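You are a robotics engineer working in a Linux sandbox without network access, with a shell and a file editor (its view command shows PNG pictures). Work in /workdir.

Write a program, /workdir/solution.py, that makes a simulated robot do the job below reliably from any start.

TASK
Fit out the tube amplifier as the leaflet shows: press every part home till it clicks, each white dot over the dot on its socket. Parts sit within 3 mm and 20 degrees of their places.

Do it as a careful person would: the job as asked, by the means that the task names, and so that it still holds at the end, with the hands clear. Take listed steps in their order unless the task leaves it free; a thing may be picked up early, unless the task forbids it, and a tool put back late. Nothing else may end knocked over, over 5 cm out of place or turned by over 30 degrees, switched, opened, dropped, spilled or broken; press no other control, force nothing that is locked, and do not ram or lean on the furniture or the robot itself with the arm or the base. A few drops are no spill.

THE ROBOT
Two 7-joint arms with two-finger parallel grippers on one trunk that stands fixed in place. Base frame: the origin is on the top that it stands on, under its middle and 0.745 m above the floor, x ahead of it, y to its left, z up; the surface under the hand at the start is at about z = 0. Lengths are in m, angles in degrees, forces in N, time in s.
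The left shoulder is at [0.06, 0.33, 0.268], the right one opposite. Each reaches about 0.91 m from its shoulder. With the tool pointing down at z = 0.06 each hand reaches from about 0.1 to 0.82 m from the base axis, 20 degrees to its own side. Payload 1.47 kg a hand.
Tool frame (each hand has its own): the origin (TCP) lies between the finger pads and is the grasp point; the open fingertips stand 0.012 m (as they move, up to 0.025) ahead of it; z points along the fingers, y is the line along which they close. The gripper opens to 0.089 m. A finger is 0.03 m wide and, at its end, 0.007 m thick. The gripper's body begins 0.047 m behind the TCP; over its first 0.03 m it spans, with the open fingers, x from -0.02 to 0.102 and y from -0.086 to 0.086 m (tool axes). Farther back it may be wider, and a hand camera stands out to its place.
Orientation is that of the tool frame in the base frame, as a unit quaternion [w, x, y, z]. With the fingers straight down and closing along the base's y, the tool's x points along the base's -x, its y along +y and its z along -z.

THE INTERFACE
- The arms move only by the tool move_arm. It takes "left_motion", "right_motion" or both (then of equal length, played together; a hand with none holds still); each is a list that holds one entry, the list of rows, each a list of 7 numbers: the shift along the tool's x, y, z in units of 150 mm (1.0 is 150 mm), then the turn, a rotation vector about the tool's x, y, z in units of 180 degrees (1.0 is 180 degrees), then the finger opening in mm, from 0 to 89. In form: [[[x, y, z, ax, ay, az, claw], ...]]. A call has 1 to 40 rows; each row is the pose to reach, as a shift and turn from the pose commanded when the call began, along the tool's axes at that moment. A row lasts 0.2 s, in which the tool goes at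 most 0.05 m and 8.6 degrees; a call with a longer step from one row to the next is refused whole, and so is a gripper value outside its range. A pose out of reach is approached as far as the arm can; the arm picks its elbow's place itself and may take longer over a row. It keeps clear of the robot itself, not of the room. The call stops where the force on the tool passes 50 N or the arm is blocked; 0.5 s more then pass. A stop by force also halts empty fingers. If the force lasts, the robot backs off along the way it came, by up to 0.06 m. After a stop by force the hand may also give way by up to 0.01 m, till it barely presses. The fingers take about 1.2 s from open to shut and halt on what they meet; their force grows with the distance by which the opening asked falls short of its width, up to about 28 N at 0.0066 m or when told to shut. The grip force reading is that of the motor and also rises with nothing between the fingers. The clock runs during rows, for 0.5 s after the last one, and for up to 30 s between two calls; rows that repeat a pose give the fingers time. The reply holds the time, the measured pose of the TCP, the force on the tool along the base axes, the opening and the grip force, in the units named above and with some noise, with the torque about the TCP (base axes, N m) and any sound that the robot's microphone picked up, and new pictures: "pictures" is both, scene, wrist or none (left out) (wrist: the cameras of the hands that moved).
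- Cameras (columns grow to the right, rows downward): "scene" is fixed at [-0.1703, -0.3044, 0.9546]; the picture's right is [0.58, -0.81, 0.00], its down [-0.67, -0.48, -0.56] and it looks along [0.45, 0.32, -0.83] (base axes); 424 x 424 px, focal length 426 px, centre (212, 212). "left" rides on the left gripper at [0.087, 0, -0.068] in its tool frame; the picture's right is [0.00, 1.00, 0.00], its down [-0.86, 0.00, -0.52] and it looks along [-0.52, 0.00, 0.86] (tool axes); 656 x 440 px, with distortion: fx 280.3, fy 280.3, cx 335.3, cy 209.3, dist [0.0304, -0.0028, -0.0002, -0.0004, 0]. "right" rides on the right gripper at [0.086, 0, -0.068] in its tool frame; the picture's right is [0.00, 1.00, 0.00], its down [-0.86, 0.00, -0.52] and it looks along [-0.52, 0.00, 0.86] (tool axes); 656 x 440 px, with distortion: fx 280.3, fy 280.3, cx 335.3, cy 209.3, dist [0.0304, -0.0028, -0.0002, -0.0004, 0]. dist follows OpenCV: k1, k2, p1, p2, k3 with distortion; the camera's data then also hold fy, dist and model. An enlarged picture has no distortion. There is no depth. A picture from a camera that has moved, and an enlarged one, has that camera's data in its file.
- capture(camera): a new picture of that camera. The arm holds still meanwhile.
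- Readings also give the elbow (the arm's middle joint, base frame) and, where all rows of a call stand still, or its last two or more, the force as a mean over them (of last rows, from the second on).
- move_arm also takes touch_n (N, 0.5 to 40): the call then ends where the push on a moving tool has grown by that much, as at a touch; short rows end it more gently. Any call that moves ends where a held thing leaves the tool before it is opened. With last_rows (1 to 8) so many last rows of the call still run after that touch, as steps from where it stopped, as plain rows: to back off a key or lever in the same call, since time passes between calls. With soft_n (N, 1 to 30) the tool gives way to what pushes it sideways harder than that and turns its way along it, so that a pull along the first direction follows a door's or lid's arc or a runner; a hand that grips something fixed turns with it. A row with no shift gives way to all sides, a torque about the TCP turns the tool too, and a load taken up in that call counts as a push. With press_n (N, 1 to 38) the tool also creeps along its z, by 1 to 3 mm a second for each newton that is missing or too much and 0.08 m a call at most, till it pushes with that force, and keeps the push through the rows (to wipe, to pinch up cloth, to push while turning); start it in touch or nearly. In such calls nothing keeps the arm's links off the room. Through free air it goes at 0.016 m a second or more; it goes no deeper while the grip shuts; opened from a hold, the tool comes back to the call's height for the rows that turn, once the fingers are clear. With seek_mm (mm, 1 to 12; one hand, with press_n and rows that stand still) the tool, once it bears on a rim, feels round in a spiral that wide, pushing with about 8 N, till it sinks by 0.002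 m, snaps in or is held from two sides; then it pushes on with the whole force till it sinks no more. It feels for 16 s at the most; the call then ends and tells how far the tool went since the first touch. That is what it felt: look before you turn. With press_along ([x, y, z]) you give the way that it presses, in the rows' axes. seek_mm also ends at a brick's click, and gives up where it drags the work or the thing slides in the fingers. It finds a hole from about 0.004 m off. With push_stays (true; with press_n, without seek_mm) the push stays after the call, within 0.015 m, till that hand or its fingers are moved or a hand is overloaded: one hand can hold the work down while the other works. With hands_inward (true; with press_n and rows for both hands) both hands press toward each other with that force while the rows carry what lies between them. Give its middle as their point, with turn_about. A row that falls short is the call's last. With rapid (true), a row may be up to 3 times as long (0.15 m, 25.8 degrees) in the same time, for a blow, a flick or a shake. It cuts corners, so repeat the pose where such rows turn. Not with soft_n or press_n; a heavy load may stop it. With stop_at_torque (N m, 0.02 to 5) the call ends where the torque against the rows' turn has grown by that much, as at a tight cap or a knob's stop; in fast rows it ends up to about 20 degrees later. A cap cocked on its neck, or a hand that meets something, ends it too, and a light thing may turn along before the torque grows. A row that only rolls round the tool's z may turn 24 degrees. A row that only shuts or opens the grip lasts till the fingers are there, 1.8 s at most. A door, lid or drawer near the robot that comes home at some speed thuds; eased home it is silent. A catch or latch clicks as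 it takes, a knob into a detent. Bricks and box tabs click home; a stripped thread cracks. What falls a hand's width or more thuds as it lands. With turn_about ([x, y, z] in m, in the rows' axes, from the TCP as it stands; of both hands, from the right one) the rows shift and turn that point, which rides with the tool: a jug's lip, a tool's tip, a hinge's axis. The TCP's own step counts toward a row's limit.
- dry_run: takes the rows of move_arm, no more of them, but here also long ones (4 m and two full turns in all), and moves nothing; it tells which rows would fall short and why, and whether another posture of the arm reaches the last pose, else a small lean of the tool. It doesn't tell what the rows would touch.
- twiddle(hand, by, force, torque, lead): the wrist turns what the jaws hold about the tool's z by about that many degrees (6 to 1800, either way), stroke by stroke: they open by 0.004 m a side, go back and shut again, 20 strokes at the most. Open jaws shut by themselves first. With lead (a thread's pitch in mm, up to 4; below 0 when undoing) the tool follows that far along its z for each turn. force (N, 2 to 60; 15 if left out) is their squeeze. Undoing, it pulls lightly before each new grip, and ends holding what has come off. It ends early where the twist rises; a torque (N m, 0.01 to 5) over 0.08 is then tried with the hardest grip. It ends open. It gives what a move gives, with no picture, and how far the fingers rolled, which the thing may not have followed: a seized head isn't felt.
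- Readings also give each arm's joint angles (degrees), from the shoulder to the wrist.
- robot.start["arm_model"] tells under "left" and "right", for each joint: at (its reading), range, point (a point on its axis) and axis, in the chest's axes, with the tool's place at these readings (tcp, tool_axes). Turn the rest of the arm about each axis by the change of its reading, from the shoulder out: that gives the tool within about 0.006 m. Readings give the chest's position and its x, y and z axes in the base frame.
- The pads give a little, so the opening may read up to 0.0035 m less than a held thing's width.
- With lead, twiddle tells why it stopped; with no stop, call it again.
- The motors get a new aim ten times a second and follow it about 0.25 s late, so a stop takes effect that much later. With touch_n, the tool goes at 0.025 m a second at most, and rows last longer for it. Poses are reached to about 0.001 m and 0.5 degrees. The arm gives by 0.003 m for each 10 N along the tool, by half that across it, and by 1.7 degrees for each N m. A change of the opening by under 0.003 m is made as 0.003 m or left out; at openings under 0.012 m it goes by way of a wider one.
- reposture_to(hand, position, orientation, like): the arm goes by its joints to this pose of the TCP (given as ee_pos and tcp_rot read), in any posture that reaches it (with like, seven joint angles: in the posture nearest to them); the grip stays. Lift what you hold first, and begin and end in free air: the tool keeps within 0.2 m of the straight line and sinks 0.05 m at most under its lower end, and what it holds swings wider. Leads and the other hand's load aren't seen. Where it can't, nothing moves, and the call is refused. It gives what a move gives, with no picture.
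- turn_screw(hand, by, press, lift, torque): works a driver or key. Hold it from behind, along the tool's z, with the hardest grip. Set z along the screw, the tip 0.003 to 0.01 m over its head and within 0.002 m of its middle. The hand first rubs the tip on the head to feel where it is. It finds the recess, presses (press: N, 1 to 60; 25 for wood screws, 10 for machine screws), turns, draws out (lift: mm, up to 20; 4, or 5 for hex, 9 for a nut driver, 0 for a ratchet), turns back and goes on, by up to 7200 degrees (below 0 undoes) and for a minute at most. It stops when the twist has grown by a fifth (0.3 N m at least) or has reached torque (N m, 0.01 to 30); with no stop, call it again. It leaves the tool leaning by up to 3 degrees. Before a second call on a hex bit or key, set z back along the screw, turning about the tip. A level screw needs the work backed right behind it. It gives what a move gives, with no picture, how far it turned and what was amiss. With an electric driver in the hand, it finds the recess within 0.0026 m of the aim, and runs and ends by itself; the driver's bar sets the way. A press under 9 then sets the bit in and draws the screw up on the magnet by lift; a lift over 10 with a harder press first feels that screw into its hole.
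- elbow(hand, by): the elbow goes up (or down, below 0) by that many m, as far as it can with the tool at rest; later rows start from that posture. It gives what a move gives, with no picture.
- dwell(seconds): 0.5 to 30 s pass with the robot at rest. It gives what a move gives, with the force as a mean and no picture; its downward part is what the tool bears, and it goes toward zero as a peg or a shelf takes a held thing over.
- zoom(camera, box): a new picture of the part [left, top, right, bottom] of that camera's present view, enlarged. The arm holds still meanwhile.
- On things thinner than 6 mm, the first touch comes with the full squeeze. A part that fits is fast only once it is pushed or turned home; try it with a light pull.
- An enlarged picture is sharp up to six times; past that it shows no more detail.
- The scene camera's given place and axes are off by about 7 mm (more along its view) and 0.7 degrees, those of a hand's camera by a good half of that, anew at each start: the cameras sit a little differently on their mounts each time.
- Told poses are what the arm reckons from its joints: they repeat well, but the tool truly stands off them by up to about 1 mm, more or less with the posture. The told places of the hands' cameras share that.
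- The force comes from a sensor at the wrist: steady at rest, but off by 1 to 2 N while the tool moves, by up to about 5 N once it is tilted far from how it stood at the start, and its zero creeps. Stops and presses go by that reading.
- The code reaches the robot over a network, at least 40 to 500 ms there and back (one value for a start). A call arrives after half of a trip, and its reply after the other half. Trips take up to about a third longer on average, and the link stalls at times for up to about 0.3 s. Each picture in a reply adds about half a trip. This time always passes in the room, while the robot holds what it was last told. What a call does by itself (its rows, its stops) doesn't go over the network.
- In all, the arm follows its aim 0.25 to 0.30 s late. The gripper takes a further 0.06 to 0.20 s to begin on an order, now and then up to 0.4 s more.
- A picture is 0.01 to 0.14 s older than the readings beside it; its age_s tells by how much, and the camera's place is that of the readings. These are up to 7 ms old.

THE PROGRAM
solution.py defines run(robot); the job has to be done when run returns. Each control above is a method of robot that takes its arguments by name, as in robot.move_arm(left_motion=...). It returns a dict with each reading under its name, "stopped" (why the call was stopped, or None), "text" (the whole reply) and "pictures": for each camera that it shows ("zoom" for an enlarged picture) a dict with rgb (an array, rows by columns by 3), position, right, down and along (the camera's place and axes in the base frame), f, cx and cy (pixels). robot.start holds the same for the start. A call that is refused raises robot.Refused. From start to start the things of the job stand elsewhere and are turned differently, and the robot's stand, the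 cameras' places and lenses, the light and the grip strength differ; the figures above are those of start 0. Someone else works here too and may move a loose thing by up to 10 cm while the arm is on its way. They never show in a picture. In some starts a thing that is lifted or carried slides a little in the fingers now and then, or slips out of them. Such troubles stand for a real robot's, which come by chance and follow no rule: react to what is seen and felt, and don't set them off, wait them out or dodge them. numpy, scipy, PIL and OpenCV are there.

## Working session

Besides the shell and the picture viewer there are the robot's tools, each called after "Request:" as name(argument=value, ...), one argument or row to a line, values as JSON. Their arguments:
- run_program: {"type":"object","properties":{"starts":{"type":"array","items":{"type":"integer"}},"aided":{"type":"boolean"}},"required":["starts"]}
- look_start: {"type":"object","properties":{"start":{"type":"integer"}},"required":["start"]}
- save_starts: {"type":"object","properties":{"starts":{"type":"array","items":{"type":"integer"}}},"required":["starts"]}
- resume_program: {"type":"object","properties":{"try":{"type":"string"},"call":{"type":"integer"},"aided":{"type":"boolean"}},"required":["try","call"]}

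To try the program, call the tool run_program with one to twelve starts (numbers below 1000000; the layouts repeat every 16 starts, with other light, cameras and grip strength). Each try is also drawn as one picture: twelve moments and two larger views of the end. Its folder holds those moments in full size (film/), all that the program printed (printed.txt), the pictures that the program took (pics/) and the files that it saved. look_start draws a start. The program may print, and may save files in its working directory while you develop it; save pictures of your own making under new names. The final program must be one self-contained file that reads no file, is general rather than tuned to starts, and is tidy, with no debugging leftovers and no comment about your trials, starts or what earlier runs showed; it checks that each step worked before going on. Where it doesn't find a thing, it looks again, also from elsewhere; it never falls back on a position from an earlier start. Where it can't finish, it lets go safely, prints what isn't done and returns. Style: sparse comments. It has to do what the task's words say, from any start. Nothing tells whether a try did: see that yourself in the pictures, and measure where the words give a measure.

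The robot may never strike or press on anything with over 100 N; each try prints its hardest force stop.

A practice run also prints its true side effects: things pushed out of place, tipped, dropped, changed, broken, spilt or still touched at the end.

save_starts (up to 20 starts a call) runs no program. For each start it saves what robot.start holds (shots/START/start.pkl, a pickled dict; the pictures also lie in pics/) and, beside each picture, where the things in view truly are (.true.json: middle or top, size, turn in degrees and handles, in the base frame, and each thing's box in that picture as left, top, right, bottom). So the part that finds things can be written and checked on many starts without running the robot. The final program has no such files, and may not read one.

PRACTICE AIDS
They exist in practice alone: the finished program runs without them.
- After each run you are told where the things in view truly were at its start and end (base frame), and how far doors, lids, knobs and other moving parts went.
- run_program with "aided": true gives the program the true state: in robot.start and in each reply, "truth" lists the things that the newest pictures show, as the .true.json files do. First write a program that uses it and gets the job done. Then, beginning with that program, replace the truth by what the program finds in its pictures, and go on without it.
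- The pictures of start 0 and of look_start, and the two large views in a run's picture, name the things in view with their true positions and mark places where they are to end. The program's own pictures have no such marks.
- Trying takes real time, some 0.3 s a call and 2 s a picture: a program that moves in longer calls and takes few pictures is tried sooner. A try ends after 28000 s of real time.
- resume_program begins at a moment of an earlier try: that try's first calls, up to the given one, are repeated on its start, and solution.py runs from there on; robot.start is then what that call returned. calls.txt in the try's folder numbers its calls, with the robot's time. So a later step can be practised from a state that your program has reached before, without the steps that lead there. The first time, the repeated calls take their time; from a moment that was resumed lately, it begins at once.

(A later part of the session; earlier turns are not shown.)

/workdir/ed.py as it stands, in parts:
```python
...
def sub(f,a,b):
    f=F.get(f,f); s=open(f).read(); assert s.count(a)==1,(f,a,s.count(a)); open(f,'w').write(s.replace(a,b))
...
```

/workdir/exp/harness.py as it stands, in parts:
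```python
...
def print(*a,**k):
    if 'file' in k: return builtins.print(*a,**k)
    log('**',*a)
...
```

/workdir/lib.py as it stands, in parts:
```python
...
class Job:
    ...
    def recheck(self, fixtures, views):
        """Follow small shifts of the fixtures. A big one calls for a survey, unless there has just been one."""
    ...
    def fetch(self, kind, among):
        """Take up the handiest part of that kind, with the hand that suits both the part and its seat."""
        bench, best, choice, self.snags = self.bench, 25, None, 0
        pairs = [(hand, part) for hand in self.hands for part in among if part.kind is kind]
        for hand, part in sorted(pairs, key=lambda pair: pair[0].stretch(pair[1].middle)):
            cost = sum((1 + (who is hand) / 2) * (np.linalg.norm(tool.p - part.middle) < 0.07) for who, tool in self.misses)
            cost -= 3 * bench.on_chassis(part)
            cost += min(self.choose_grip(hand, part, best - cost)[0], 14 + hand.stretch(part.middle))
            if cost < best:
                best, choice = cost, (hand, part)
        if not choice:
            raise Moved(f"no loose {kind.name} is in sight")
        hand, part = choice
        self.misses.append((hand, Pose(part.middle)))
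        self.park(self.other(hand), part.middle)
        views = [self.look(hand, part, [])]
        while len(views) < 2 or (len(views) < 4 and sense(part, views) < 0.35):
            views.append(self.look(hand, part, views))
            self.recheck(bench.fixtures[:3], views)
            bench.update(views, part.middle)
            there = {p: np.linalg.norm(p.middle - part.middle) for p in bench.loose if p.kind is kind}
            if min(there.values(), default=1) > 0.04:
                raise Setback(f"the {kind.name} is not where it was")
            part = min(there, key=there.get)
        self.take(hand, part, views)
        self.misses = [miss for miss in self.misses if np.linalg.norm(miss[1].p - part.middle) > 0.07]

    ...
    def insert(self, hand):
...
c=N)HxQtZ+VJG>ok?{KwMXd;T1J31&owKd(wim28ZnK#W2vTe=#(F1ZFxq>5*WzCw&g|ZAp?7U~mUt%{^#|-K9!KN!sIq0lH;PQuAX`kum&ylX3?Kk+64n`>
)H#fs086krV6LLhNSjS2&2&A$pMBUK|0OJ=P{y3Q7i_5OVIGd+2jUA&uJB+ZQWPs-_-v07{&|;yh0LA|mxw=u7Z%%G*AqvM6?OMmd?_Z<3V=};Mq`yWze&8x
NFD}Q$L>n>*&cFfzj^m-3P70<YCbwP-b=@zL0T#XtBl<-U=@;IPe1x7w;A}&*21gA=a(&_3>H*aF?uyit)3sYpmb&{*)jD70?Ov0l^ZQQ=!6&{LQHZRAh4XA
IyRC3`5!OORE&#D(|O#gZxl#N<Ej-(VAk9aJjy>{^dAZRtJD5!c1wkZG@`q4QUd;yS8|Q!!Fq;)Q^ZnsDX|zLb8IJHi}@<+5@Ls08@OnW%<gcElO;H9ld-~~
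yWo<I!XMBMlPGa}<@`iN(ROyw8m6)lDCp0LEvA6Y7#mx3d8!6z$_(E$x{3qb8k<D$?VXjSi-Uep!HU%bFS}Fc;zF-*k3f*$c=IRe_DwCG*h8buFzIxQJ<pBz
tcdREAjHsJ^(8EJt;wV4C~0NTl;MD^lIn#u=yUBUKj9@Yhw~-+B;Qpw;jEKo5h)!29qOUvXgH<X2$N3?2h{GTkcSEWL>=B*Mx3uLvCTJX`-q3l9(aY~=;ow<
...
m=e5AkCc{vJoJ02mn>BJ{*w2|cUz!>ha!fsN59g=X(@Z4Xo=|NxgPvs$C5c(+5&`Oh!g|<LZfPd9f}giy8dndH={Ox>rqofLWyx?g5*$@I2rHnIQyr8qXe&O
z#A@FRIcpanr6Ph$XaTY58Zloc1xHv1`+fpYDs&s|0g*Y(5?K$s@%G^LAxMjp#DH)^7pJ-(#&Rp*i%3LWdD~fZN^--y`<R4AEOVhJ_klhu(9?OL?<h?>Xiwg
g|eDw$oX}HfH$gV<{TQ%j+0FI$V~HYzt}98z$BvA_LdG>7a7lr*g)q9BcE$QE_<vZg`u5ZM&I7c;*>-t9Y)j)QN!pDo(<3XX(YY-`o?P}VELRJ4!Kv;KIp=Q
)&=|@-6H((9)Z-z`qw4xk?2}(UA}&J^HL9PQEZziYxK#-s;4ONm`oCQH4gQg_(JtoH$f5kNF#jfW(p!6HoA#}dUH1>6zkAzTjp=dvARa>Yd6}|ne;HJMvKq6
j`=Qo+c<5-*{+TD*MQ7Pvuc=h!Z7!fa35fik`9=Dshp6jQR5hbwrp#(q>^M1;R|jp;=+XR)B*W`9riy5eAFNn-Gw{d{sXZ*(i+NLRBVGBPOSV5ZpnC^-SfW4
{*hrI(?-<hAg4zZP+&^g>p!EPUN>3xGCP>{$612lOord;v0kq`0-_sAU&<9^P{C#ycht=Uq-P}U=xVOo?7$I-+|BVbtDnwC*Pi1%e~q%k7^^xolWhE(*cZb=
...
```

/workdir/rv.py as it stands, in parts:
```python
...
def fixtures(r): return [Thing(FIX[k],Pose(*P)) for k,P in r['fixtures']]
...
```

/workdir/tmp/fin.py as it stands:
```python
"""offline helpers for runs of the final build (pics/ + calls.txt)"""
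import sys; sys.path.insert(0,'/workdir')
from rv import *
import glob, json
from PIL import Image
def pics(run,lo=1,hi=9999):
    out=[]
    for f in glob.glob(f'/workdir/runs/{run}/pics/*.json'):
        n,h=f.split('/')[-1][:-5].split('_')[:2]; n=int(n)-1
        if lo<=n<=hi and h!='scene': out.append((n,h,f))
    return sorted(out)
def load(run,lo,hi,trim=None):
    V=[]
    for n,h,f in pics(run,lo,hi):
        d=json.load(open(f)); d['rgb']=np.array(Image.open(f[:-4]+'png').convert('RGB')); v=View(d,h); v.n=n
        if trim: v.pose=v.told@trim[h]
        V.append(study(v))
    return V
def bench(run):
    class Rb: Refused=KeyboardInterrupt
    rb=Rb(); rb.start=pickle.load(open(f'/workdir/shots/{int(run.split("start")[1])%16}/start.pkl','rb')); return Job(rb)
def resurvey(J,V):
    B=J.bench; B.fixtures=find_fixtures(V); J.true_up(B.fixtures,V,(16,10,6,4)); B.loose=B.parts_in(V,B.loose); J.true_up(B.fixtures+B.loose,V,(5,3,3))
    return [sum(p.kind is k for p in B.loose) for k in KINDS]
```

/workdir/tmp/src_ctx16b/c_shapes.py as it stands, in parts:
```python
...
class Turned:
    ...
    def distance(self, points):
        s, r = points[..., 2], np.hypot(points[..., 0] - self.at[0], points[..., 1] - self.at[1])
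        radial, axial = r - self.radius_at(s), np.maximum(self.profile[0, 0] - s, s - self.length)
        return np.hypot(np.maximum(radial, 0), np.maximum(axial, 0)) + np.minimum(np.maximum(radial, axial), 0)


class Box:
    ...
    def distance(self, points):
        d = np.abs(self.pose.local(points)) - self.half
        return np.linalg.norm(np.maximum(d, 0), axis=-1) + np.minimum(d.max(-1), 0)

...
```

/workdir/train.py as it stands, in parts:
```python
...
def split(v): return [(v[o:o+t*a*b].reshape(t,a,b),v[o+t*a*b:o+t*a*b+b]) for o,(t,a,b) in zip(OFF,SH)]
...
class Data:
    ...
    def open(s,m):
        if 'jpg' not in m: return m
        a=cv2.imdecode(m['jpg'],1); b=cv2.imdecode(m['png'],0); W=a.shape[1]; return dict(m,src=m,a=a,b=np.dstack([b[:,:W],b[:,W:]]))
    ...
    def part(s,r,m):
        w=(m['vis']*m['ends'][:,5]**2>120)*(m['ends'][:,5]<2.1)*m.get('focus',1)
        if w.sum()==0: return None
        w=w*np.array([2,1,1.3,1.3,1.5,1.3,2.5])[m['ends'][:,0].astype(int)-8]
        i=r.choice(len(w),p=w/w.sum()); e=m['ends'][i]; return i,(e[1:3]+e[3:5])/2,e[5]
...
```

```bash
cd /workdir; cat src/f_bench.py; sed -n '/^def refind/,$p' src/d_sight.py
```

```text
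# ---------------------------------------------------------------- the bench

@dataclass(eq=False)
class Seat:
    kind: Kind
    at: tuple
    filled: bool = False
    pressed: bool = False
    clicked: bool = False
    tries: int = 0
    hand: Hand = None  # the hand that filled it
    grip: Grip = None  # and how that hand stood to the part


class Bench:
    """What is known of the table and the things on it."""

    def __init__(self, hands):
        self.stand = [Thing(PEDESTAL, Pose(hand.base)) for hand in hands] + [Thing(MAST, Pose())]
        self.fixtures, self.loose = [], []
        order = ((RECTIFIER, OCTAL[:1]), (POWER, OCTAL[1:5]), (CAPACITOR, OCTAL[5:]), (SMALL, NOVAL), (SHIELD, NOVAL),
                 (KNOB, SHAFTS), (JEWEL, LAMP))
        self.seats = [Seat(kind, at) for kind, places in order for at in places]

    @property
    def chassis(self):
        return self.fixtures[0]

    @property
    def screens(self):
        return self.fixtures[:1] + self.fixtures[3:]

    def home(self, seat):
        """The pose of a part that is pressed home; its x, the side of the dot, faces the front."""
        return self.chassis.pose @ Pose(np.array([*seat.at, seat.kind.home]), frame(Z, -Y))

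    def fitted(self):
        return [Thing([seat.kind], self.home(seat)) for seat in self.seats if seat.filled]

    def things(self):
        return self.stand + self.fixtures + self.fitted() + self.loose

    def vacant(self, kind):
        """The empty seats for that kind; a shield's only once its tube is in."""
        waiting = [seat.at for seat in self.seats if kind is SHIELD and seat.kind is SMALL and not seat.filled]
        return [seat for seat in self.seats if seat.kind is kind and not seat.filled and seat.at not in waiting]

    def unpressed(self):
        return [seat for seat in self.seats if seat.filled and not seat.pressed]

    def on_chassis(self, part):
        return bool(self.chassis.distance(part.middle * [1, 1, 0] + Z * 0.02) < 0 and part.middle[2] > 0.045)

    def parts_in(self, views, expected=(), wanted=()):
        """The loose parts that the pictures bear out. Less proof will do for kinds that are wanted and still missing."""
        fitted, parts = self.fitted(), []
        found = [part for part in find_parts(views) + [replace(part) for part in expected]
                 if not any(other.distance(part.middle) < 0.004 for other in fitted)]
        found = [part if part.kind.waists else squat_lie(part, views, self.screens) for part in found]
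        for part in found:
            plain = unhidden([part.middle, *part.ends], views)
            fit([part], plain, (10, 8, 5), self.screens)
            if sense(part, plain) < 0:
                part.invert()
            self.rest(part)
            fit([part], plain, (5, 3, 3), self.screens)
            self.rest(part)
        for part in sorted(found, key=lambda part: (part.support <= 0.5, -part.matched * part.support)):
            missing = Counter(wanted) - Counter(other.kind for other in parts)
            if (part.support > (0.3 if part.kind in missing else 0.5) and part.matched > 25
                    and -0.006 < self.gap_under(part) < 0.015
                    and all(other.distance(part.middle) > 0.003 for other in parts + fitted)):
                parts.append(part)
        return parts

    def ground(self, points, sunk=0.0):
        """The height of what lies under each point; racks count as lower by sunk."""
        ground = np.zeros(len(points))
        for thing in self.fixtures[:3] + self.fitted():
            for shape in thing.shapes:
                heights = thing.pose.apply(shape.corners)[:, 2]
                over = shape.distance(thing.pose.local(points * [1, 1, 0] + Z * heights.mean())) < -0.0025
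                ground[over] = np.maximum(ground[over], heights.max() - sunk * (shape.label == RACK))
        return ground

    def gap_under(self, part):
        """How far the part seems to be above what could bear it. The pins of a standing tube go into a rack."""
        points = part.pose.apply(part.kind.surface)
        return (points[:, 2] - self.ground(points, part.kind.pins * (part.tilt < 1))).min()

    def rest(self, part):
        """A part that seems about upright, or about to touch down, is so, for it could not rest otherwise."""
        even = np.ptp(self.ground(part.middle + lathe([(0, part.kind.radius + 0.008)]))) == 0
        if part.tilt < (45 if even else 20):
            part.nudge(np.r_[0, 0, 0, swing(part.pose.axis, Z)])
            part.bond = RESTING
        gap = self.gap_under(part)
        if -0.009 < gap < 0.007:
            part.pose = part.pose.shifted(-Z * gap)

    def update(self, views, spot):
        """Take in close pictures of a spot: parts around it that came, went or moved."""
        def around(parts, radius=0.15):
            return [part for part in parts if np.linalg.norm((part.middle - spot)[:2]) < radius]

        fresh = around(self.parts_in(views, around(self.loose)))
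        gone = around(self.loose, 0.01) + [old for old in around(self.loose)
                                           if likeness(old.kind, old.middle[None], old.pose.axis[None], views)[0] < -0.3]
        self.loose = fresh + [old for old in self.loose
                              if old not in gone and all(old.distance(part.middle) > 0.003 for part in fresh)]

    def floors(self):
        """A test for footprints: the height of the table or board under one that is level and bare, else None."""
        clutter = Clutter(self.things(), table=-1)
        corners = np.vstack([thing.pose.apply(thing.shapes[0].corners) for thing in self.fixtures])
        surely_table = ConvexHull(corners[corners[:, 2] < 0.02, :2]).equations

        def floor(points):
            for height in (2 * PLANK.half[2], 0.0):
                above, below = (clutter.distances(points * [1, 1, 0] + Z * (height + d), 0.01) for d in (0.009, -0.002))
                borne = below.max() < 0 if height else np.max(points[:, :2] @ surely_table[:, :2].T + surely_table[:, 2]) < 0
                if borne and above.min() > 0.008:
                    return height
            return None

        return floor
def refind(held, views):
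    """The part as it now sits in the fingers: much as it was taken, unless it has plainly swung or slid.

    The views are trued up on it."""
    slides = [np.array([x, 0, z]) for x, z in itertools.product(np.arange(-0.024, 0.025, 0.004), repeat=2)]
    swung = [Pose(R=turn(Y, degrees)) @ held.pose for degrees in range(-60, 61, 6)]
    poses = [pose.shifted(slide) for pose in swung for slide in slides]
    feet, axes = np.array([(pose.p, pose.axis) for pose in poses]).swapaxes(0, 1)
    best = likeness(held.kind, feet + axes * held.kind.length / 2, axes, views).argmax()
    stayed, slid = replace(held, bond=PINCHED), replace(held, pose=poses[best], bond=FREE)
    fit([slid], views, (10, 8))
    slid.bond = PINCHED
    for guess in stayed, slid:
        fit([guess], [copy.copy(view) for view in views], (8, 5, 3), slack=(0.0006, 0.0015))
    found = slid if slid.merit > 1.4 * stayed.merit + 10 else stayed
    if sense(found, views) < -0.25:
        found.invert()
    fit([found], views, (5, 3, 3), slack=(0.0006, 0.0015))
    return found


def find_fixtures(views):
    """The chassis, the two boards and the leaflet."""
    found = [Thing(CHASSIS, locate(CHASSIS, views, range(0, 360, 5)))]
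    for _ in range(2):
        plank = locate([PLANK], views, range(0, 90, 5), found)
        found.append(best_of([Thing(board, plank.rolled(90 * quarter))
                              for board in (TUBE_BOARD, SMALL_BOARD) for quarter in range(4)], views))
    foot = locate(LEAFLET_FOOT, views, range(-130, -49, 4))
    found.append(best_of([Thing(LEAFLET, foot @ Pose(X * shift)) for shift in np.arange(-0.2, 0.21, 0.025)], views))
    return found


def find_dot(part, views):
    """The turn about the part's axis at which its white dot lies, and how clearly it shows.

    Glare comes in stripes and keeps its place while the part rolls; the dot is round and shows whenever it faces us."""
    bearings, marks = np.arange(0, 360, 3), []
    outward = np.array([level(bearing) for bearing in bearings])
    band = part.pose.apply(np.array([0.0155 * outward + Z * (part.kind.dot + 0.0008 * row) for row in range(-15, 16)]))
    for view in views:
        toward = view.pose.p - band[15]
        facing = np.sum(outward @ part.pose.R.T * toward, 1) / np.linalg.norm(toward, axis=1)
        white = cv2.blur(np.tile(sample(view.rgb, view.project(band)).min(-1), 3).astype(np.float32), (5, 5))
        around = [np.roll(white, step, (0, 1)) / 2 + np.roll(white, np.negative(step), (0, 1)) / 2
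                  for step in ((7, 0), (5, 5), (0, 7), (-5, 5))]
        mark = (white - np.max(around, 0))[9:22, len(bearings):-len(bearings)].max(0)
        marks.append(np.where(facing > 0.4, mark, np.nan))
    score = np.nan_to_num(np.fmin.reduce(marks))
    off = np.abs(wrap(bearings - bearings[score.argmax()]))
    weights = np.clip(score - 0.4 * score.max(), 0, None) * (off < 20)
    return heading(weights @ outward), score.max() - max(score[off > 25].max(), 0)
```

```bash
cd /workdir; export OMP_NUM_THREADS=1; python3 - <<'E'
import sys; sys.path.insert(0,'tmp')
from fin import *
for s in (193,196,200):
    run=f'040_start{s}'
    calls=[l.split() for l in open(f'runs/{run}/calls.txt')]
    t=''.join(c[3][0] for c in calls)
    import re
    print(s,[(m.start()+1,len(m.group()),calls[m.start()][1]) for m in re.finditer('m{14,}',t)])
    print(t[:420])
E
```

```text
193 [(84, 17, '133.7'), (122, 18, '186.0'), (176, 20, '276.5'), (244, 17, '380.2'), (282, 22, '431.9'), (351, 26, '536.9'), (424, 22, '646.5'), (482, 30, '732.0'), (558, 26, '847.5'), (626, 18, '951.8'), (706, 18, '1081.0'), (765, 33, '1174.3'), (837, 19, '1277.9'), (895, 19, '1370.8'), (954, 25, '1469.9'), (981, 17, '1510.2'), (1000, 16, '1535.0'), (1017, 14, '1555.0'), (1072, 24, '1644.0'), (1121, 21, '1716.1'), (1190, 20, '1827.7'), (1256, 18, '1929.2')]
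rrcrcrcrcrcrcrcrcrcrrcrcrcrcrcrcrcrcrcrmcrcrmmcmmmmmrrmccmmmmmrmrcrcrcrcrcrcrrmcrcrmmmmmmmmmmmmmmmmmrrrcrcrcrcrcrcrrmcrcrmmmmmmmmmmmmmmmmmmrrcrcrmmcmmmmmrrmrcrcrcrcrcrcrrmcrcrmmmmmmmmmmmmmmmmmmmmrmmcmrcrmmcmmmmmrmrmccmmmmmrmrcrcrcrcrcrcrrmcrcrmmmmmmmmmmmmmmmmmrrrcrcrcrcrcrcrrmcrcrmmmmmmmmmmmmmmmmmmmmmmrrmcrmcrmmcmmmmmrrmccmmmmmrmrcrcrcrcrcrcrrmcrcrmmmmmmmmmmmmmmmmmmmmmmmmmmrrmcrmcrmmcmmmmmrrmccmmmmmrmrcrcrcrcrcrcrrmc
196 [(85, 41, '147.1'), (147, 22, '229.3'), (205, 20, '311.6'), (260, 16, '391.4'), (322, 21, '487.3'), (390, 20, '596.2'), (456, 21, '698.8'), (562, 19, '862.1'), (623, 28, '965.4'), (692, 19, '1066.4'), (777, 19, '1200.8'), (837, 18, '1298.5'), (894, 18, '1393.9'), (953, 18, '1491.6'), (973, 16, '1522.3'), (991, 18, '1548.7'), (1011, 15, '1576.6'), (1055, 17, '1648.3'), (1124, 21, '1776.2'), (1195, 25, '1891.8'), (1270, 24, '2050.5')]
rrcrcrcrcrcrcrcrcrcrrcrcrcrcrcrcrcrcrcrrmcrcrmmcmmmmmrrmccmmmmmrmrcrcrcrcrcrcrrmcrcrmmmmmmmmmmmmmmmmmmmmmmmmmmmmmmmmmmmmmmmmmrrrcrcrcrcrcrcrrmcrcrmmmmmmmmmmmmmmmmmmmmmmrrcrcrmmcmmmmmrrmrcrcrcrcrcrcrrmcrcrmmmmmmmmmmmmmmmmmmmmrmcrcrmmcmmmmmrrrcrcrcrcrcrcrrmcrcrmmmmmmmmmmmmmmmmrmmcrcrmmcmmmmmrrmccmmmmmrmrcrcrcrcrcrcrrmcrcrmmmmmmmmmmmmmmmmmmmmmrrmcrmcrmmcmmmmmrrmccmmmmmrmrcrcrcrcrcrcrrmcrcrmmmmmmmmmmmmmmmmmmmmrrmcrcrmmcm
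200 [(86, 16, '149.6'), (137, 18, '234.6'), (211, 25, '369.9'), (289, 26, '511.9'), (393, 18, '725.0'), (457, 20, '837.1'), (551, 18, '998.1'), (609, 24, '1099.6'), (673, 18, '1208.8'), (755, 18, '1362.0'), (812, 19, '1463.6'), (870, 19, '1568.6'), (934, 24, '1688.8'), (959, 16, '1723.4'), (976, 17, '1745.0'), (994, 18, '1767.4'), (1057, 18, '1885.2'), (1213, 27, '2156.2'), (1306, 19, '2316.5'), (1368, 18, '2428.4')]
rrcrcrcrcrcrcrcrcrcrrcrcrcrcrcrcrcrcrcrrcrmcmrmmcmmmmmrrmccmmmmmrmrcrcrcrcrcrcrrmcrcrmmmmmmmmmmmmmmmmrmcrcrmmcmmmmmrrrcrcrcrcrcrcrrmcrcrmmmmmmmmmmmmmmmmmmrrcrcrmmcmmrmcrcrmmcmmmmmrrmccmmmmmrmrcrcrcrcrcrcrrmcrcrmmmmmmmmmmmmmmmmmmmmmmmmmrrmmcrmcrrcrcrmmcmmmmmrrmccmmmmmrmrcrcrcrcrcrcrrmcrcrmmmmmmmmmmmmmmmmmmmmmmmmmmrrmcrcrmmmmmmmrrmmcrcrmmcmmmmmrrmmcrcrmmcmmmmmmrrmccmmmmmrmrcrcrcrcrcrcrrmcrcrmmmmmmmmmmmmmmmmmmrrmcrcrmmc
```

```bash
cd /workdir; cat exp/harness.py; cat exp/x.py; ls; cat pushes.py 2>/dev/null || cat tmp/pushes.py; sed -n 59,135p src/c_shapes.py
```

```text
import pickle, time, os, traceback
np.set_printoptions(precision=1,suppress=True,linewidth=170)
START=int(os.getcwd().split('start')[-1].split('_')[0]) if 'start' in os.getcwd() else 0
NAMES=['rectifier','power','capacitor','radio','shield','knob','jewel']
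def labels(k):
    out=[]
    for l in pickle.load(open(f'/workdir/tmp/lab{k}.pkl','rb')):
        kind=KINDS[l['kind']]; ax=np.sin(np.radians(l['tilt']))*level(l['az'])+np.cos(np.radians(l['tilt']))*Z
        out.append(Thing([kind],along(np.array(l['c'])-ax*kind.length/2,ax)))
    return out
class Spy:
    def __init__(s,robot): s.r=robot; s.start=robot.start; s.Refused=robot.Refused; s.n=0; s.truth=robot.start.get('truth',[]); s.t=0; s.job=None
    def __getattr__(s,name):
        def call(**k):
            try: r=getattr(s.r,name)(**k)
            except s.Refused as e: log('   REFUSED',name,str(e)[:200],k.get('position'),np.round(k.get('like',0)),[np.degrees(h.q).round() for h in s.job.hands]); raise
            if name=='reposture_to':
                q=np.array(r[k['hand']+'_joint angles']); h=s.job.hands[k['hand']=='right']
                print(s.n,k['hand'],'dq',np.abs(q-np.degrees(h.q)).max().round(),'t',round(r['time_s']-s.t,1),'dev',np.abs(q-k['like']).max().round(),'q',q.round(),'elbow z',r[k['hand']+'_elbow'][2],'err',(np.array(r[k['hand']+'_ee_pos'])-k['position'])*1000,file=MOVES,flush=True)
            if s.t>CAP: raise TimeUp()
            s.n+=1; s.last=r['text']; s.t=r.get('time_s',s.t); s.truth=r.get('truth',s.truth)
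            h=re.search('heard:.*',r['text'])
            if h: log('   ',h.group(0))
            if r.get('stopped') and 'as much as was asked' not in r['stopped']: log('   STOPPED',r['stopped'][:200])
            return r
        return call
class TimeUp(Exception): pass
EXTRA=dict; CAP=2600; ONLY=None; SPY=None; MOVES=open('moves.txt','w'); LOG=open('log.txt','w'); PICS=open('views.pkl','wb')
def log(*a): print(f'[{SPY.n} {SPY.t:.0f}s]',*a,file=LOG,flush=True)
def true_of(kind,point):
    c=[t for t in SPY.truth if NAMES[kind.label-8] in t['name']]
    return min(c,key=lambda t:np.linalg.norm(point-t['centre'])) if c else None
def versus(tag,kind,pose):
    m=pose.apply(Z*kind.length/2); t=true_of(kind,m)
    if t: log('   ',tag,'true-est',(t['centre']-m)*1000,'tilt',t['tilt'],round(angle(pose.axis,Z)),'yaw',t['yaw'],round(wrap(heading(pose.R[:,0])+90)))
    return t
def tup(P): return (P.p.copy(),P.R.copy())
_view=Hand.capture
def view(self):
    v=_view(self); J=SPY.job; import inspect as I
    stack=[f.function for f in I.stack(0)]
    v.rec=dict(jpg=cv2.imencode('.jpg',v.rgb,[1,96,cv2.IMWRITE_JPEG_SAMPLING_FACTOR,cv2.IMWRITE_JPEG_SAMPLING_FACTOR_444])[1],hand=v.hand,f=v.f,centre=v.centre,size=v.size,opening=self.width,
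        told=tup(v.told),tool=tup(v.tool),pose=tup(v.pose),stack=stack,n=SPY.n,truth=SPY.truth,hands=[(tup(h.tool),h.width,h.held and (h.held.kind.label,tup(h.held.pose))) for h in J.hands],
        fixtures=[([CHASSIS,TUBE_BOARD,SMALL_BOARD,LEAFLET].index(t.shapes),tup(t.pose)) for t in J.bench.fixtures],loose=[(t.kind.label,tup(t.pose)) for t in J.bench.loose],done=[s.filled for s in J.bench.seats],**EXTRA())
    pickle.dump(v.rec,PICS); PICS.flush(); return v
Hand.capture=view
def show(x): return x.name if isinstance(x,(Hand,Kind)) else (x.kind.name,x.at) if isinstance(x,Seat) else (x.middle*1000).round() if isinstance(x,Thing) and x.kind else ''
def around(name,before=None,after=None,cls=Job):
    f=getattr(cls,name)
    def g(self,*a,**k):
        if before: before(self,*a)
        try: r=f(self,*a,**k)
        except Setback:
            if after: after(self,'FAIL',*a)
            raise
        if after: after(self,r,*a)
        return r
    setattr(cls,name,g)
for n in ('survey','fetch','take','set_down','pass_over','insert','thumb','pull_out','mend','coax'): around(n,lambda J,*a,n=n:log(n,*map(show,a)))
def _surveyed(J,r):
    B=J.bench; log('    found',[sum(p.kind is k for p in B.loose) for k in KINDS],'fix',[([CHASSIS,TUBE_BOARD,SMALL_BOARD,LEAFLET].index(t.shapes),round(t.support,2)) for t in B.fixtures],'trim',[(h.trim.p*1000).round(1).tolist() for h in J.hands])
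around('survey',None,_surveyed)
def _shut0(J,hand,grip,part): log('    grip',hand.name,grip.use,f'cost {grip.cost:.1f} lean {angle(hand.tool.axis,-Z):.0f} w {grip.width*1000:.1f} open {grip.opening*1000:.0f} F',hand.force); versus('before',part.kind,part.pose)
around('shut',_shut0,lambda J,r,hand,*a:log(f'    width {hand.width*1000:.1f} force',hand.force))
_refind=refind
def refind(held,views):
    r=_refind(held,views); log('    refind',(r.ends-held.ends).ravel()*1000,round(r.support,2),r.matched); return r
_dot=find_dot
def find_dot(part,views):
    r=_dot(part,views); log('    dot',round(r[0]),round(r[1])); return r
def _measured(J,r,hand,views):
    if hand.held: log('    held foot',hand.held.pose.p*1000,'tilt',np.degrees(hand.held.pose.axis[:2]),round(hand.held.support,2)); versus('held',hand.held.kind,hand.tool@hand.held.pose)
around('measure',None,_measured)
def _re0(J,fx,views):
    out=[]
    for t in fx: s=replace(t); fit([s],views,(9,5,3,3)); out.append((round(s.support,2),int(s.seen),round(1000*s.pose.gap(t.pose)[0],1)))
    if any(a<.6 and b>50 or c>1.5 for a,b,c in out): log('    recheck',out)
around('recheck',_re0)
def _push0(J,hand,seat,goal):
    J._goal=goal
    if SPY.truth: hand.capture()
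    log('    seat',hand.name,seat.at,'try',seat.tries,'tool x',round(heading(goal.R[:,0])),'chassis',round(heading(J.bench.chassis.pose.R[:,0])),'lean',round(angle(goal.axis,-Z),1)); versus('hover',seat.kind,hand.tool@hand.held.pose); J._home=seat.kind.home; J._c=J.ear.clicks
def _push1(J,r,hand,seat,goal):
    d=(hand.tool.p-goal.p)*1000; log('    pushed',seat.kind.name,r,'clicks',J.ear.clicks-J._c,'F',hand.force,'off base',d[:2],'tool',(goal.R.T@d)[:2],'z %.1f'%d[2]); versus('home',seat.kind,J.bench.home(seat))
around('push',_push0,_push1)
_caught=Job.caught
def caught(hand): r=_caught(hand); log('    caught',r); return r
Job.caught=staticmethod(caught)
def _go(h,r,goal,*a):
    if r=='FAIL': log('    short',h.name,(h.tool.p*1000).round(),'goal',(goal.p*1000).round(),'turn',round(h.tool.gap(goal)[1]),'q',[np.degrees(k.q).round() for k in SPY.job.hands],'F',h.force)
around('go',None,_go,Hand)
def _tr(J,r,h,goal,*a):
    if r=='FAIL': log('    travel',h.name,(h.tool.p*1000).round(),'goal',(goal.p*1000).round(),goal.axis,'q',np.degrees(h.q).round())
around('travel',None,_tr)
around('thumb',lambda J,seat:setattr(J,'_home',seat.kind.home),lambda J,r,seat:versus('home',seat.kind,J.bench.home(seat)))
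_bear=Hand.bear
def bear(self,goal):
    out=[]; F0=self.force; low=.005 if goal.p[2]<self.tool.p[2] else -.011
    try:
        for p in _bear(self,goal):
            e=(self.tool.p-goal.p)*1000; f=self.force-F0
            out.append(f'{e[2]+1000*(SPY.job._home-low):.1f}:{p:.0f}'+(f'/{np.hypot(*f[:2]):.0f}' if np.hypot(*f[:2])>2 else '')+(f'~{np.hypot(*e[:2]):.1f}' if np.hypot(*e[:2])>1 else '')); yield p
    finally: log('    bear',' '.join(out))
Hand.bear=bear
import builtins
def print(*a,**k):
    if 'file' in k: return builtins.print(*a,**k)
    log('**',*a)
_run=run
def run(robot):
    global SPY
    SPY=Spy(robot); J=SPY.job=Job(SPY)
    try:
        for kind in (ONLY or KINDS): J.fit_all(kind)
        J.clear_hands()
    except Exception: log(traceback.format_exc()[-1500:])
    import resource
    builtins.print('cpu',round(time.process_time()),'t',round(SPY.t),'MB',resource.getrusage(0).ru_maxrss//1000,'clicked',''.join('x' if s.clicked and s.filled else 'o' if s.filled else '.' for s in J.bench.seats))
RECS=open('moves.pkl','wb'); _arrive=Hand.arrive
def arrive(self,reply,goal):
    pickle.dump(dict(n=SPY.n,t=SPY.t,hand=self.name,goal=tup(goal),p=reply[self.name+'_ee_pos'],rot=reply[self.name+'_tcp_rot'],q=reply[self.name+'_joint angles'],F=reply[self.name+'_contact_force'],M=reply[self.name+'_moment'],w=reply[self.name+'_grip_width'],stopped=reply['stopped'],
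        held=self.held and (self.held.kind.label,tup(self.held.pose)),heard=re.findall('heard:.*',reply['text']),tag=getattr(SPY,'tag',None) if 'tag' in SPY.__dict__ else None),RECS); RECS.flush()
    return _arrive(self,reply,goal)
Hand.arrive=arrive
CAP=2900
__pycache__
bg.py
build.py
dev.py
ds
ed.py
exp
fake.py
inhand.py
label0.py
label1.py
lg.sh
lib.py
mkds.py
mont.py
pack.py
pics
pushes.py
raster.py
refine.py
runs
rv.py
shots
solution.py
sprites.py
src
start0
tmp
track.py
train.py
vw.py
waitfor.sh
import sys,re,glob
pat=sys.argv[2] if len(sys.argv)>2 else '.'; W=int(sys.argv[3]) if len(sys.argv)>3 else 90
for d in sorted(glob.glob('runs/'+sys.argv[1])):
    L=[re.sub(r' +',' ',l.strip()) for l in open(d+'/log.txt')]; kind=''
    for i,l in enumerate(L):
        m=re.search(r'\] fetch (\w+)',l)
        if m: kind=m[1]
        if '] seat ' in l:
            j=next((j for j in range(i,len(L)) if 'pushed' in L[j]),None)
            if not j or not re.search(pat,kind): continue
            B=[x.split('bear ')[1] for x in L[i:j] if ' bear ' in x]; f=lambda s:(re.findall(r'\[[-\d. ]*\] tilt \d+',s) or [''])[0]
            s=re.search(r'seat (\w)\w* (\(.*\)) try (\d)',l); res='SNAP' if 'True' in L[j] else 'fail' if 'FAIL' in L[j] else 'in'
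            print(d[-2:],l.split()[0][1:],kind[:3],s[1],s[2].replace(' ',''),s[3],res,'hov',f(L[i+1]),'end',f(''.join(L[j+1:j+2])),len(B),'|',B[-1][:W] if B else '')
class Kind(Turned):
    """A sort of part. Gripped from above, the fingertips come down to `reach`; from the side, to one of `waists`.
    Its foot starts down from the height `hover`, reaches its socket at `rim` and ends at `home`.
    It finds the mouth from `play` away, slips in under a push of `probe`, and is pushed with up to `firm` while held."""

    def __init__(self, label, name, *pieces, reach, hover=0.08, rim=0.054, home=0.046, play=0.0016, probe=4.5,
                 firm=34, waists=(), dot=None):
        super().__init__(label, *pieces)
        self.name, self.reach, self.waists, self.dot = name, reach, waists, dot
        self.hover, self.rim, self.home, self.play, self.probe, self.firm = hover, rim, home, play, probe, firm
        self.pins = self.meshes[0][:, 2].max() if len(pieces) > 1 else 0.0
        heights = np.linspace(0, self.length, 20)
        self.surface = lathe(zip(heights, self.radius_at(heights)), 16)


RECTIFIER = Kind(8, "rectifier tube", [(0, 9.3), (10, 9.3)], [(10, 15.5), (28, 15.5)],
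                 [(28, 14), (60, 19), (65, 19.4), (70, 19), (89, 12.3)], [(89, 12.3), (100, 10.5), (106, 3.5)],
                 reach=0.057, waists=(0.024, 0.016, 0.034), dot=0.0217)
POWER = Kind(9, "power tube", [(0, 9.3), (10, 9.3)], [(10, 15.5), (30, 15.5)],
             [(30, 14.2), (83, 14.2), (89, 11.7), (93, 7.2), (95, 2)],
             reach=0.060, waists=(0.024, 0.016, 0.032, 0.048), dot=0.023)
CAPACITOR = Kind(10, "capacitor", [(0, 9.3), (10, 9.3)], [(10, 15.5), (22, 16), (69.5, 16), (71, 14.5)],
                 reach=0.050, probe=10, waists=(0.028, 0.020, 0.012, 0.036), dot=0.0155)
SMALL = Kind(11, "small tube", [(0, 6.7), (8.5, 6.7)], [(8.5, 9.3), (10, 10.4), (45.5, 10.4), (53, 5.5), (57, 1)],
             reach=0.031, home=0.0485, play=0.00095, waists=(0.012, 0.007, 0.017))
SHIELD = Kind(12, "shield", [(0, 14), (62, 14), (64, 12)], reach=0.040, hover=0.125, rim=0.056, home=0.0455,
              play=0.00065, probe=3, firm=5, waists=(0.020, 0.012, 0.004, 0.028))
KNOB = Kind(13, "knob", [(0, 12.3), (14, 12.3), (17, 10.5)], reach=0.003, rim=0.0585, home=0.0485, play=0.0007)
JEWEL = Kind(14, "pilot jewel", [(0, 9.5), (10, 9.5), (15, 7.3), (18, 4)], reach=0.003, rim=0.057, home=0.0485,
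             play=0.00095)
KINDS = [RECTIFIER, POWER, CAPACITOR, SMALL, SHIELD, KNOB, JEWEL]

OCTAL = [(x, 0.008) for x in (0, 0.056, -0.056, 0.108, -0.108)] + [(0.110, -0.044), (-0.110, -0.044)]
NOVAL = [(x, -0.040) for x in (0, 0.055, -0.055)]
SHAFTS = [(x, -0.082) for x in (0, 0.055, -0.055)]
LAMP = [(0.110, -0.085)]

CHASSIS = ([Box(DECK, [0, 0, 0.021], [0.135, 0.105, 0.021])]
           + [Turned(SOCKET, [(42, 17), (54, 17)], at=at) for at in OCTAL]
           + [Turned(SOCKET, [(42, 11.3), (54, 11.3)], at=at) for at in NOVAL]
           + [Turned(SOCKET, [(42, 6.4), (45, 6.4)], [(45, 3), (58, 3)], at=at) for at in SHAFTS]
           + [Turned(SOCKET, [(42, 9), (45, 9)], [(45, 5), (54, 5)], at=at) for at in LAMP]
           + [Box(COIL, [x, 0.072, 0.042 + high], [wide, 0.028, high])
              for x, wide, high in ((-0.091, 0.031, 0.029), (0, 0.038, 0.038), (0.091, 0.031, 0.029))])
PLANK = Box(BOARD, [0, 0, 0.005], [0.135, 0.14, 0.005])
TUBE_BOARD = [PLANK, Box(RACK, [0, 0.085, 0.016], [0.124, 0.023, 0.006]), Box(RACK, [0, 0, 0.016], [0.11, 0.023, 0.006])]
SMALL_BOARD = [PLANK, Box(RACK, [0, 0.085, 0.016], [0.105, 0.018, 0.006])]
PEDESTAL = [Turned(ROOM, [(0, 63), (11, 63), (12, 50), (130, 50), (150, 63), (600, 63)])]
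MAST = [Turned(ROOM, [(0, 45), (30, 45)]), Box(ROOM, [-0.054, 0, 0.08], [0.066, 0.03, 0.08]),
        Box(ROOM, [-0.058, 0, 0.35], [0.033, 0.025, 0.35])]
LEAN = turn(X, -28)
LEAFLET = [Box(SHEET, np.array([0, -0.0965, 0]) + LEAN @ [0, 0.001, 0.15], [0.21, 0.001, 0.15], LEAN)]
LEAFLET.append(Hull([*LEAFLET[0].corners, [-0.21, 0.0965, 0], [0.21, 0.0965, 0]]))
LEAFLET_FOOT = [Box(SHEET, [0, -0.0765, 0], [0.215, 0.02, 0.002])]


def fingertip(opening):
    """How far the fingertips stand ahead of the TCP; they swing on links."""
    return np.sqrt(0.055 ** 2 - (opening / 2 - 0.009) ** 2) - 0.030


def gripper(opening):
    """Eight-cornered pieces in the tool frame: four for each finger, then body, wrist, plug and camera."""
    def link(half, *corners):
        return np.array([[x, y, z] for x in (-half, half) for y, z in corners])

    def block(*faces):
        return np.array([[x, y, z] for z, back, front, half in faces for x in (back, front) for y in (-half, half)])

    h, t = opening / 2, fingertip(opening)
    knuckle = (0.035, -0.091) + np.array([[1.05, 0.42], [-0.42, 1.05]]) @ (h - 0.009, t + 0.030)
    finger = [link(0.015, (h, t), (h + 0.007, t), (h, t - 0.039), (h + 0.007, t - 0.039)),
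              link(0.008, (h + 0.007, t - 0.008), (h + 0.0135, t - 0.008), (h + 0.007, t - 0.039), (h + 0.0135, t - 0.039)),
              link(0.014, (h + 0.003, t - 0.039), (h + 0.014, t - 0.039), (h + 0.003, t - 0.052), (h + 0.031, t - 0.052)),
              link(0.012, (h + 0.003, t - 0.052), knuckle, (0.014, -0.076), (0.047, -0.098))]
    return finger + [piece * [1, -1, 1] for piece in finger] + [
        block((-0.047, -0.022, 0.022, 0.036), (-0.1, -0.037, 0.037, 0.052)),
```

```bash
cd /workdir; export OMP_NUM_THREADS=1; cp -r src tmp/src_040; python3 - <<'E'
from ed import *
sub('G',"self.recheck(bench.fixtures[:3], views)","self.recheck([thing for thing in bench.fixtures[:3] if thing.distance(part.middle) < 0.1], views)")
E
grep -n "    def distance" -A6 src/c_shapes.py | tail -12; echo "CAP=1050" > exp/x.py; python3 build.py exp/harness.py exp/x.py
```

```text
42-
43-    def hides(self, points, eye):
44-        eye = self.pose.local(eye)
45-        sights = self.pose.local(points) - eye + 1e-12
--
55:    def distance(self, points):
56-        return (points @ self.planes[:, :3].T + self.planes[:, 3]).max(-1)
57-
58-
59-class Kind(Turned):
60-    """A sort of part. Gripped from above, the fingertips come down to `reach`; from the side, to one of `waists`.
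61-    Its foot starts down from the height `hover`, reaches its socket at `rim` and ends at `home`.
```

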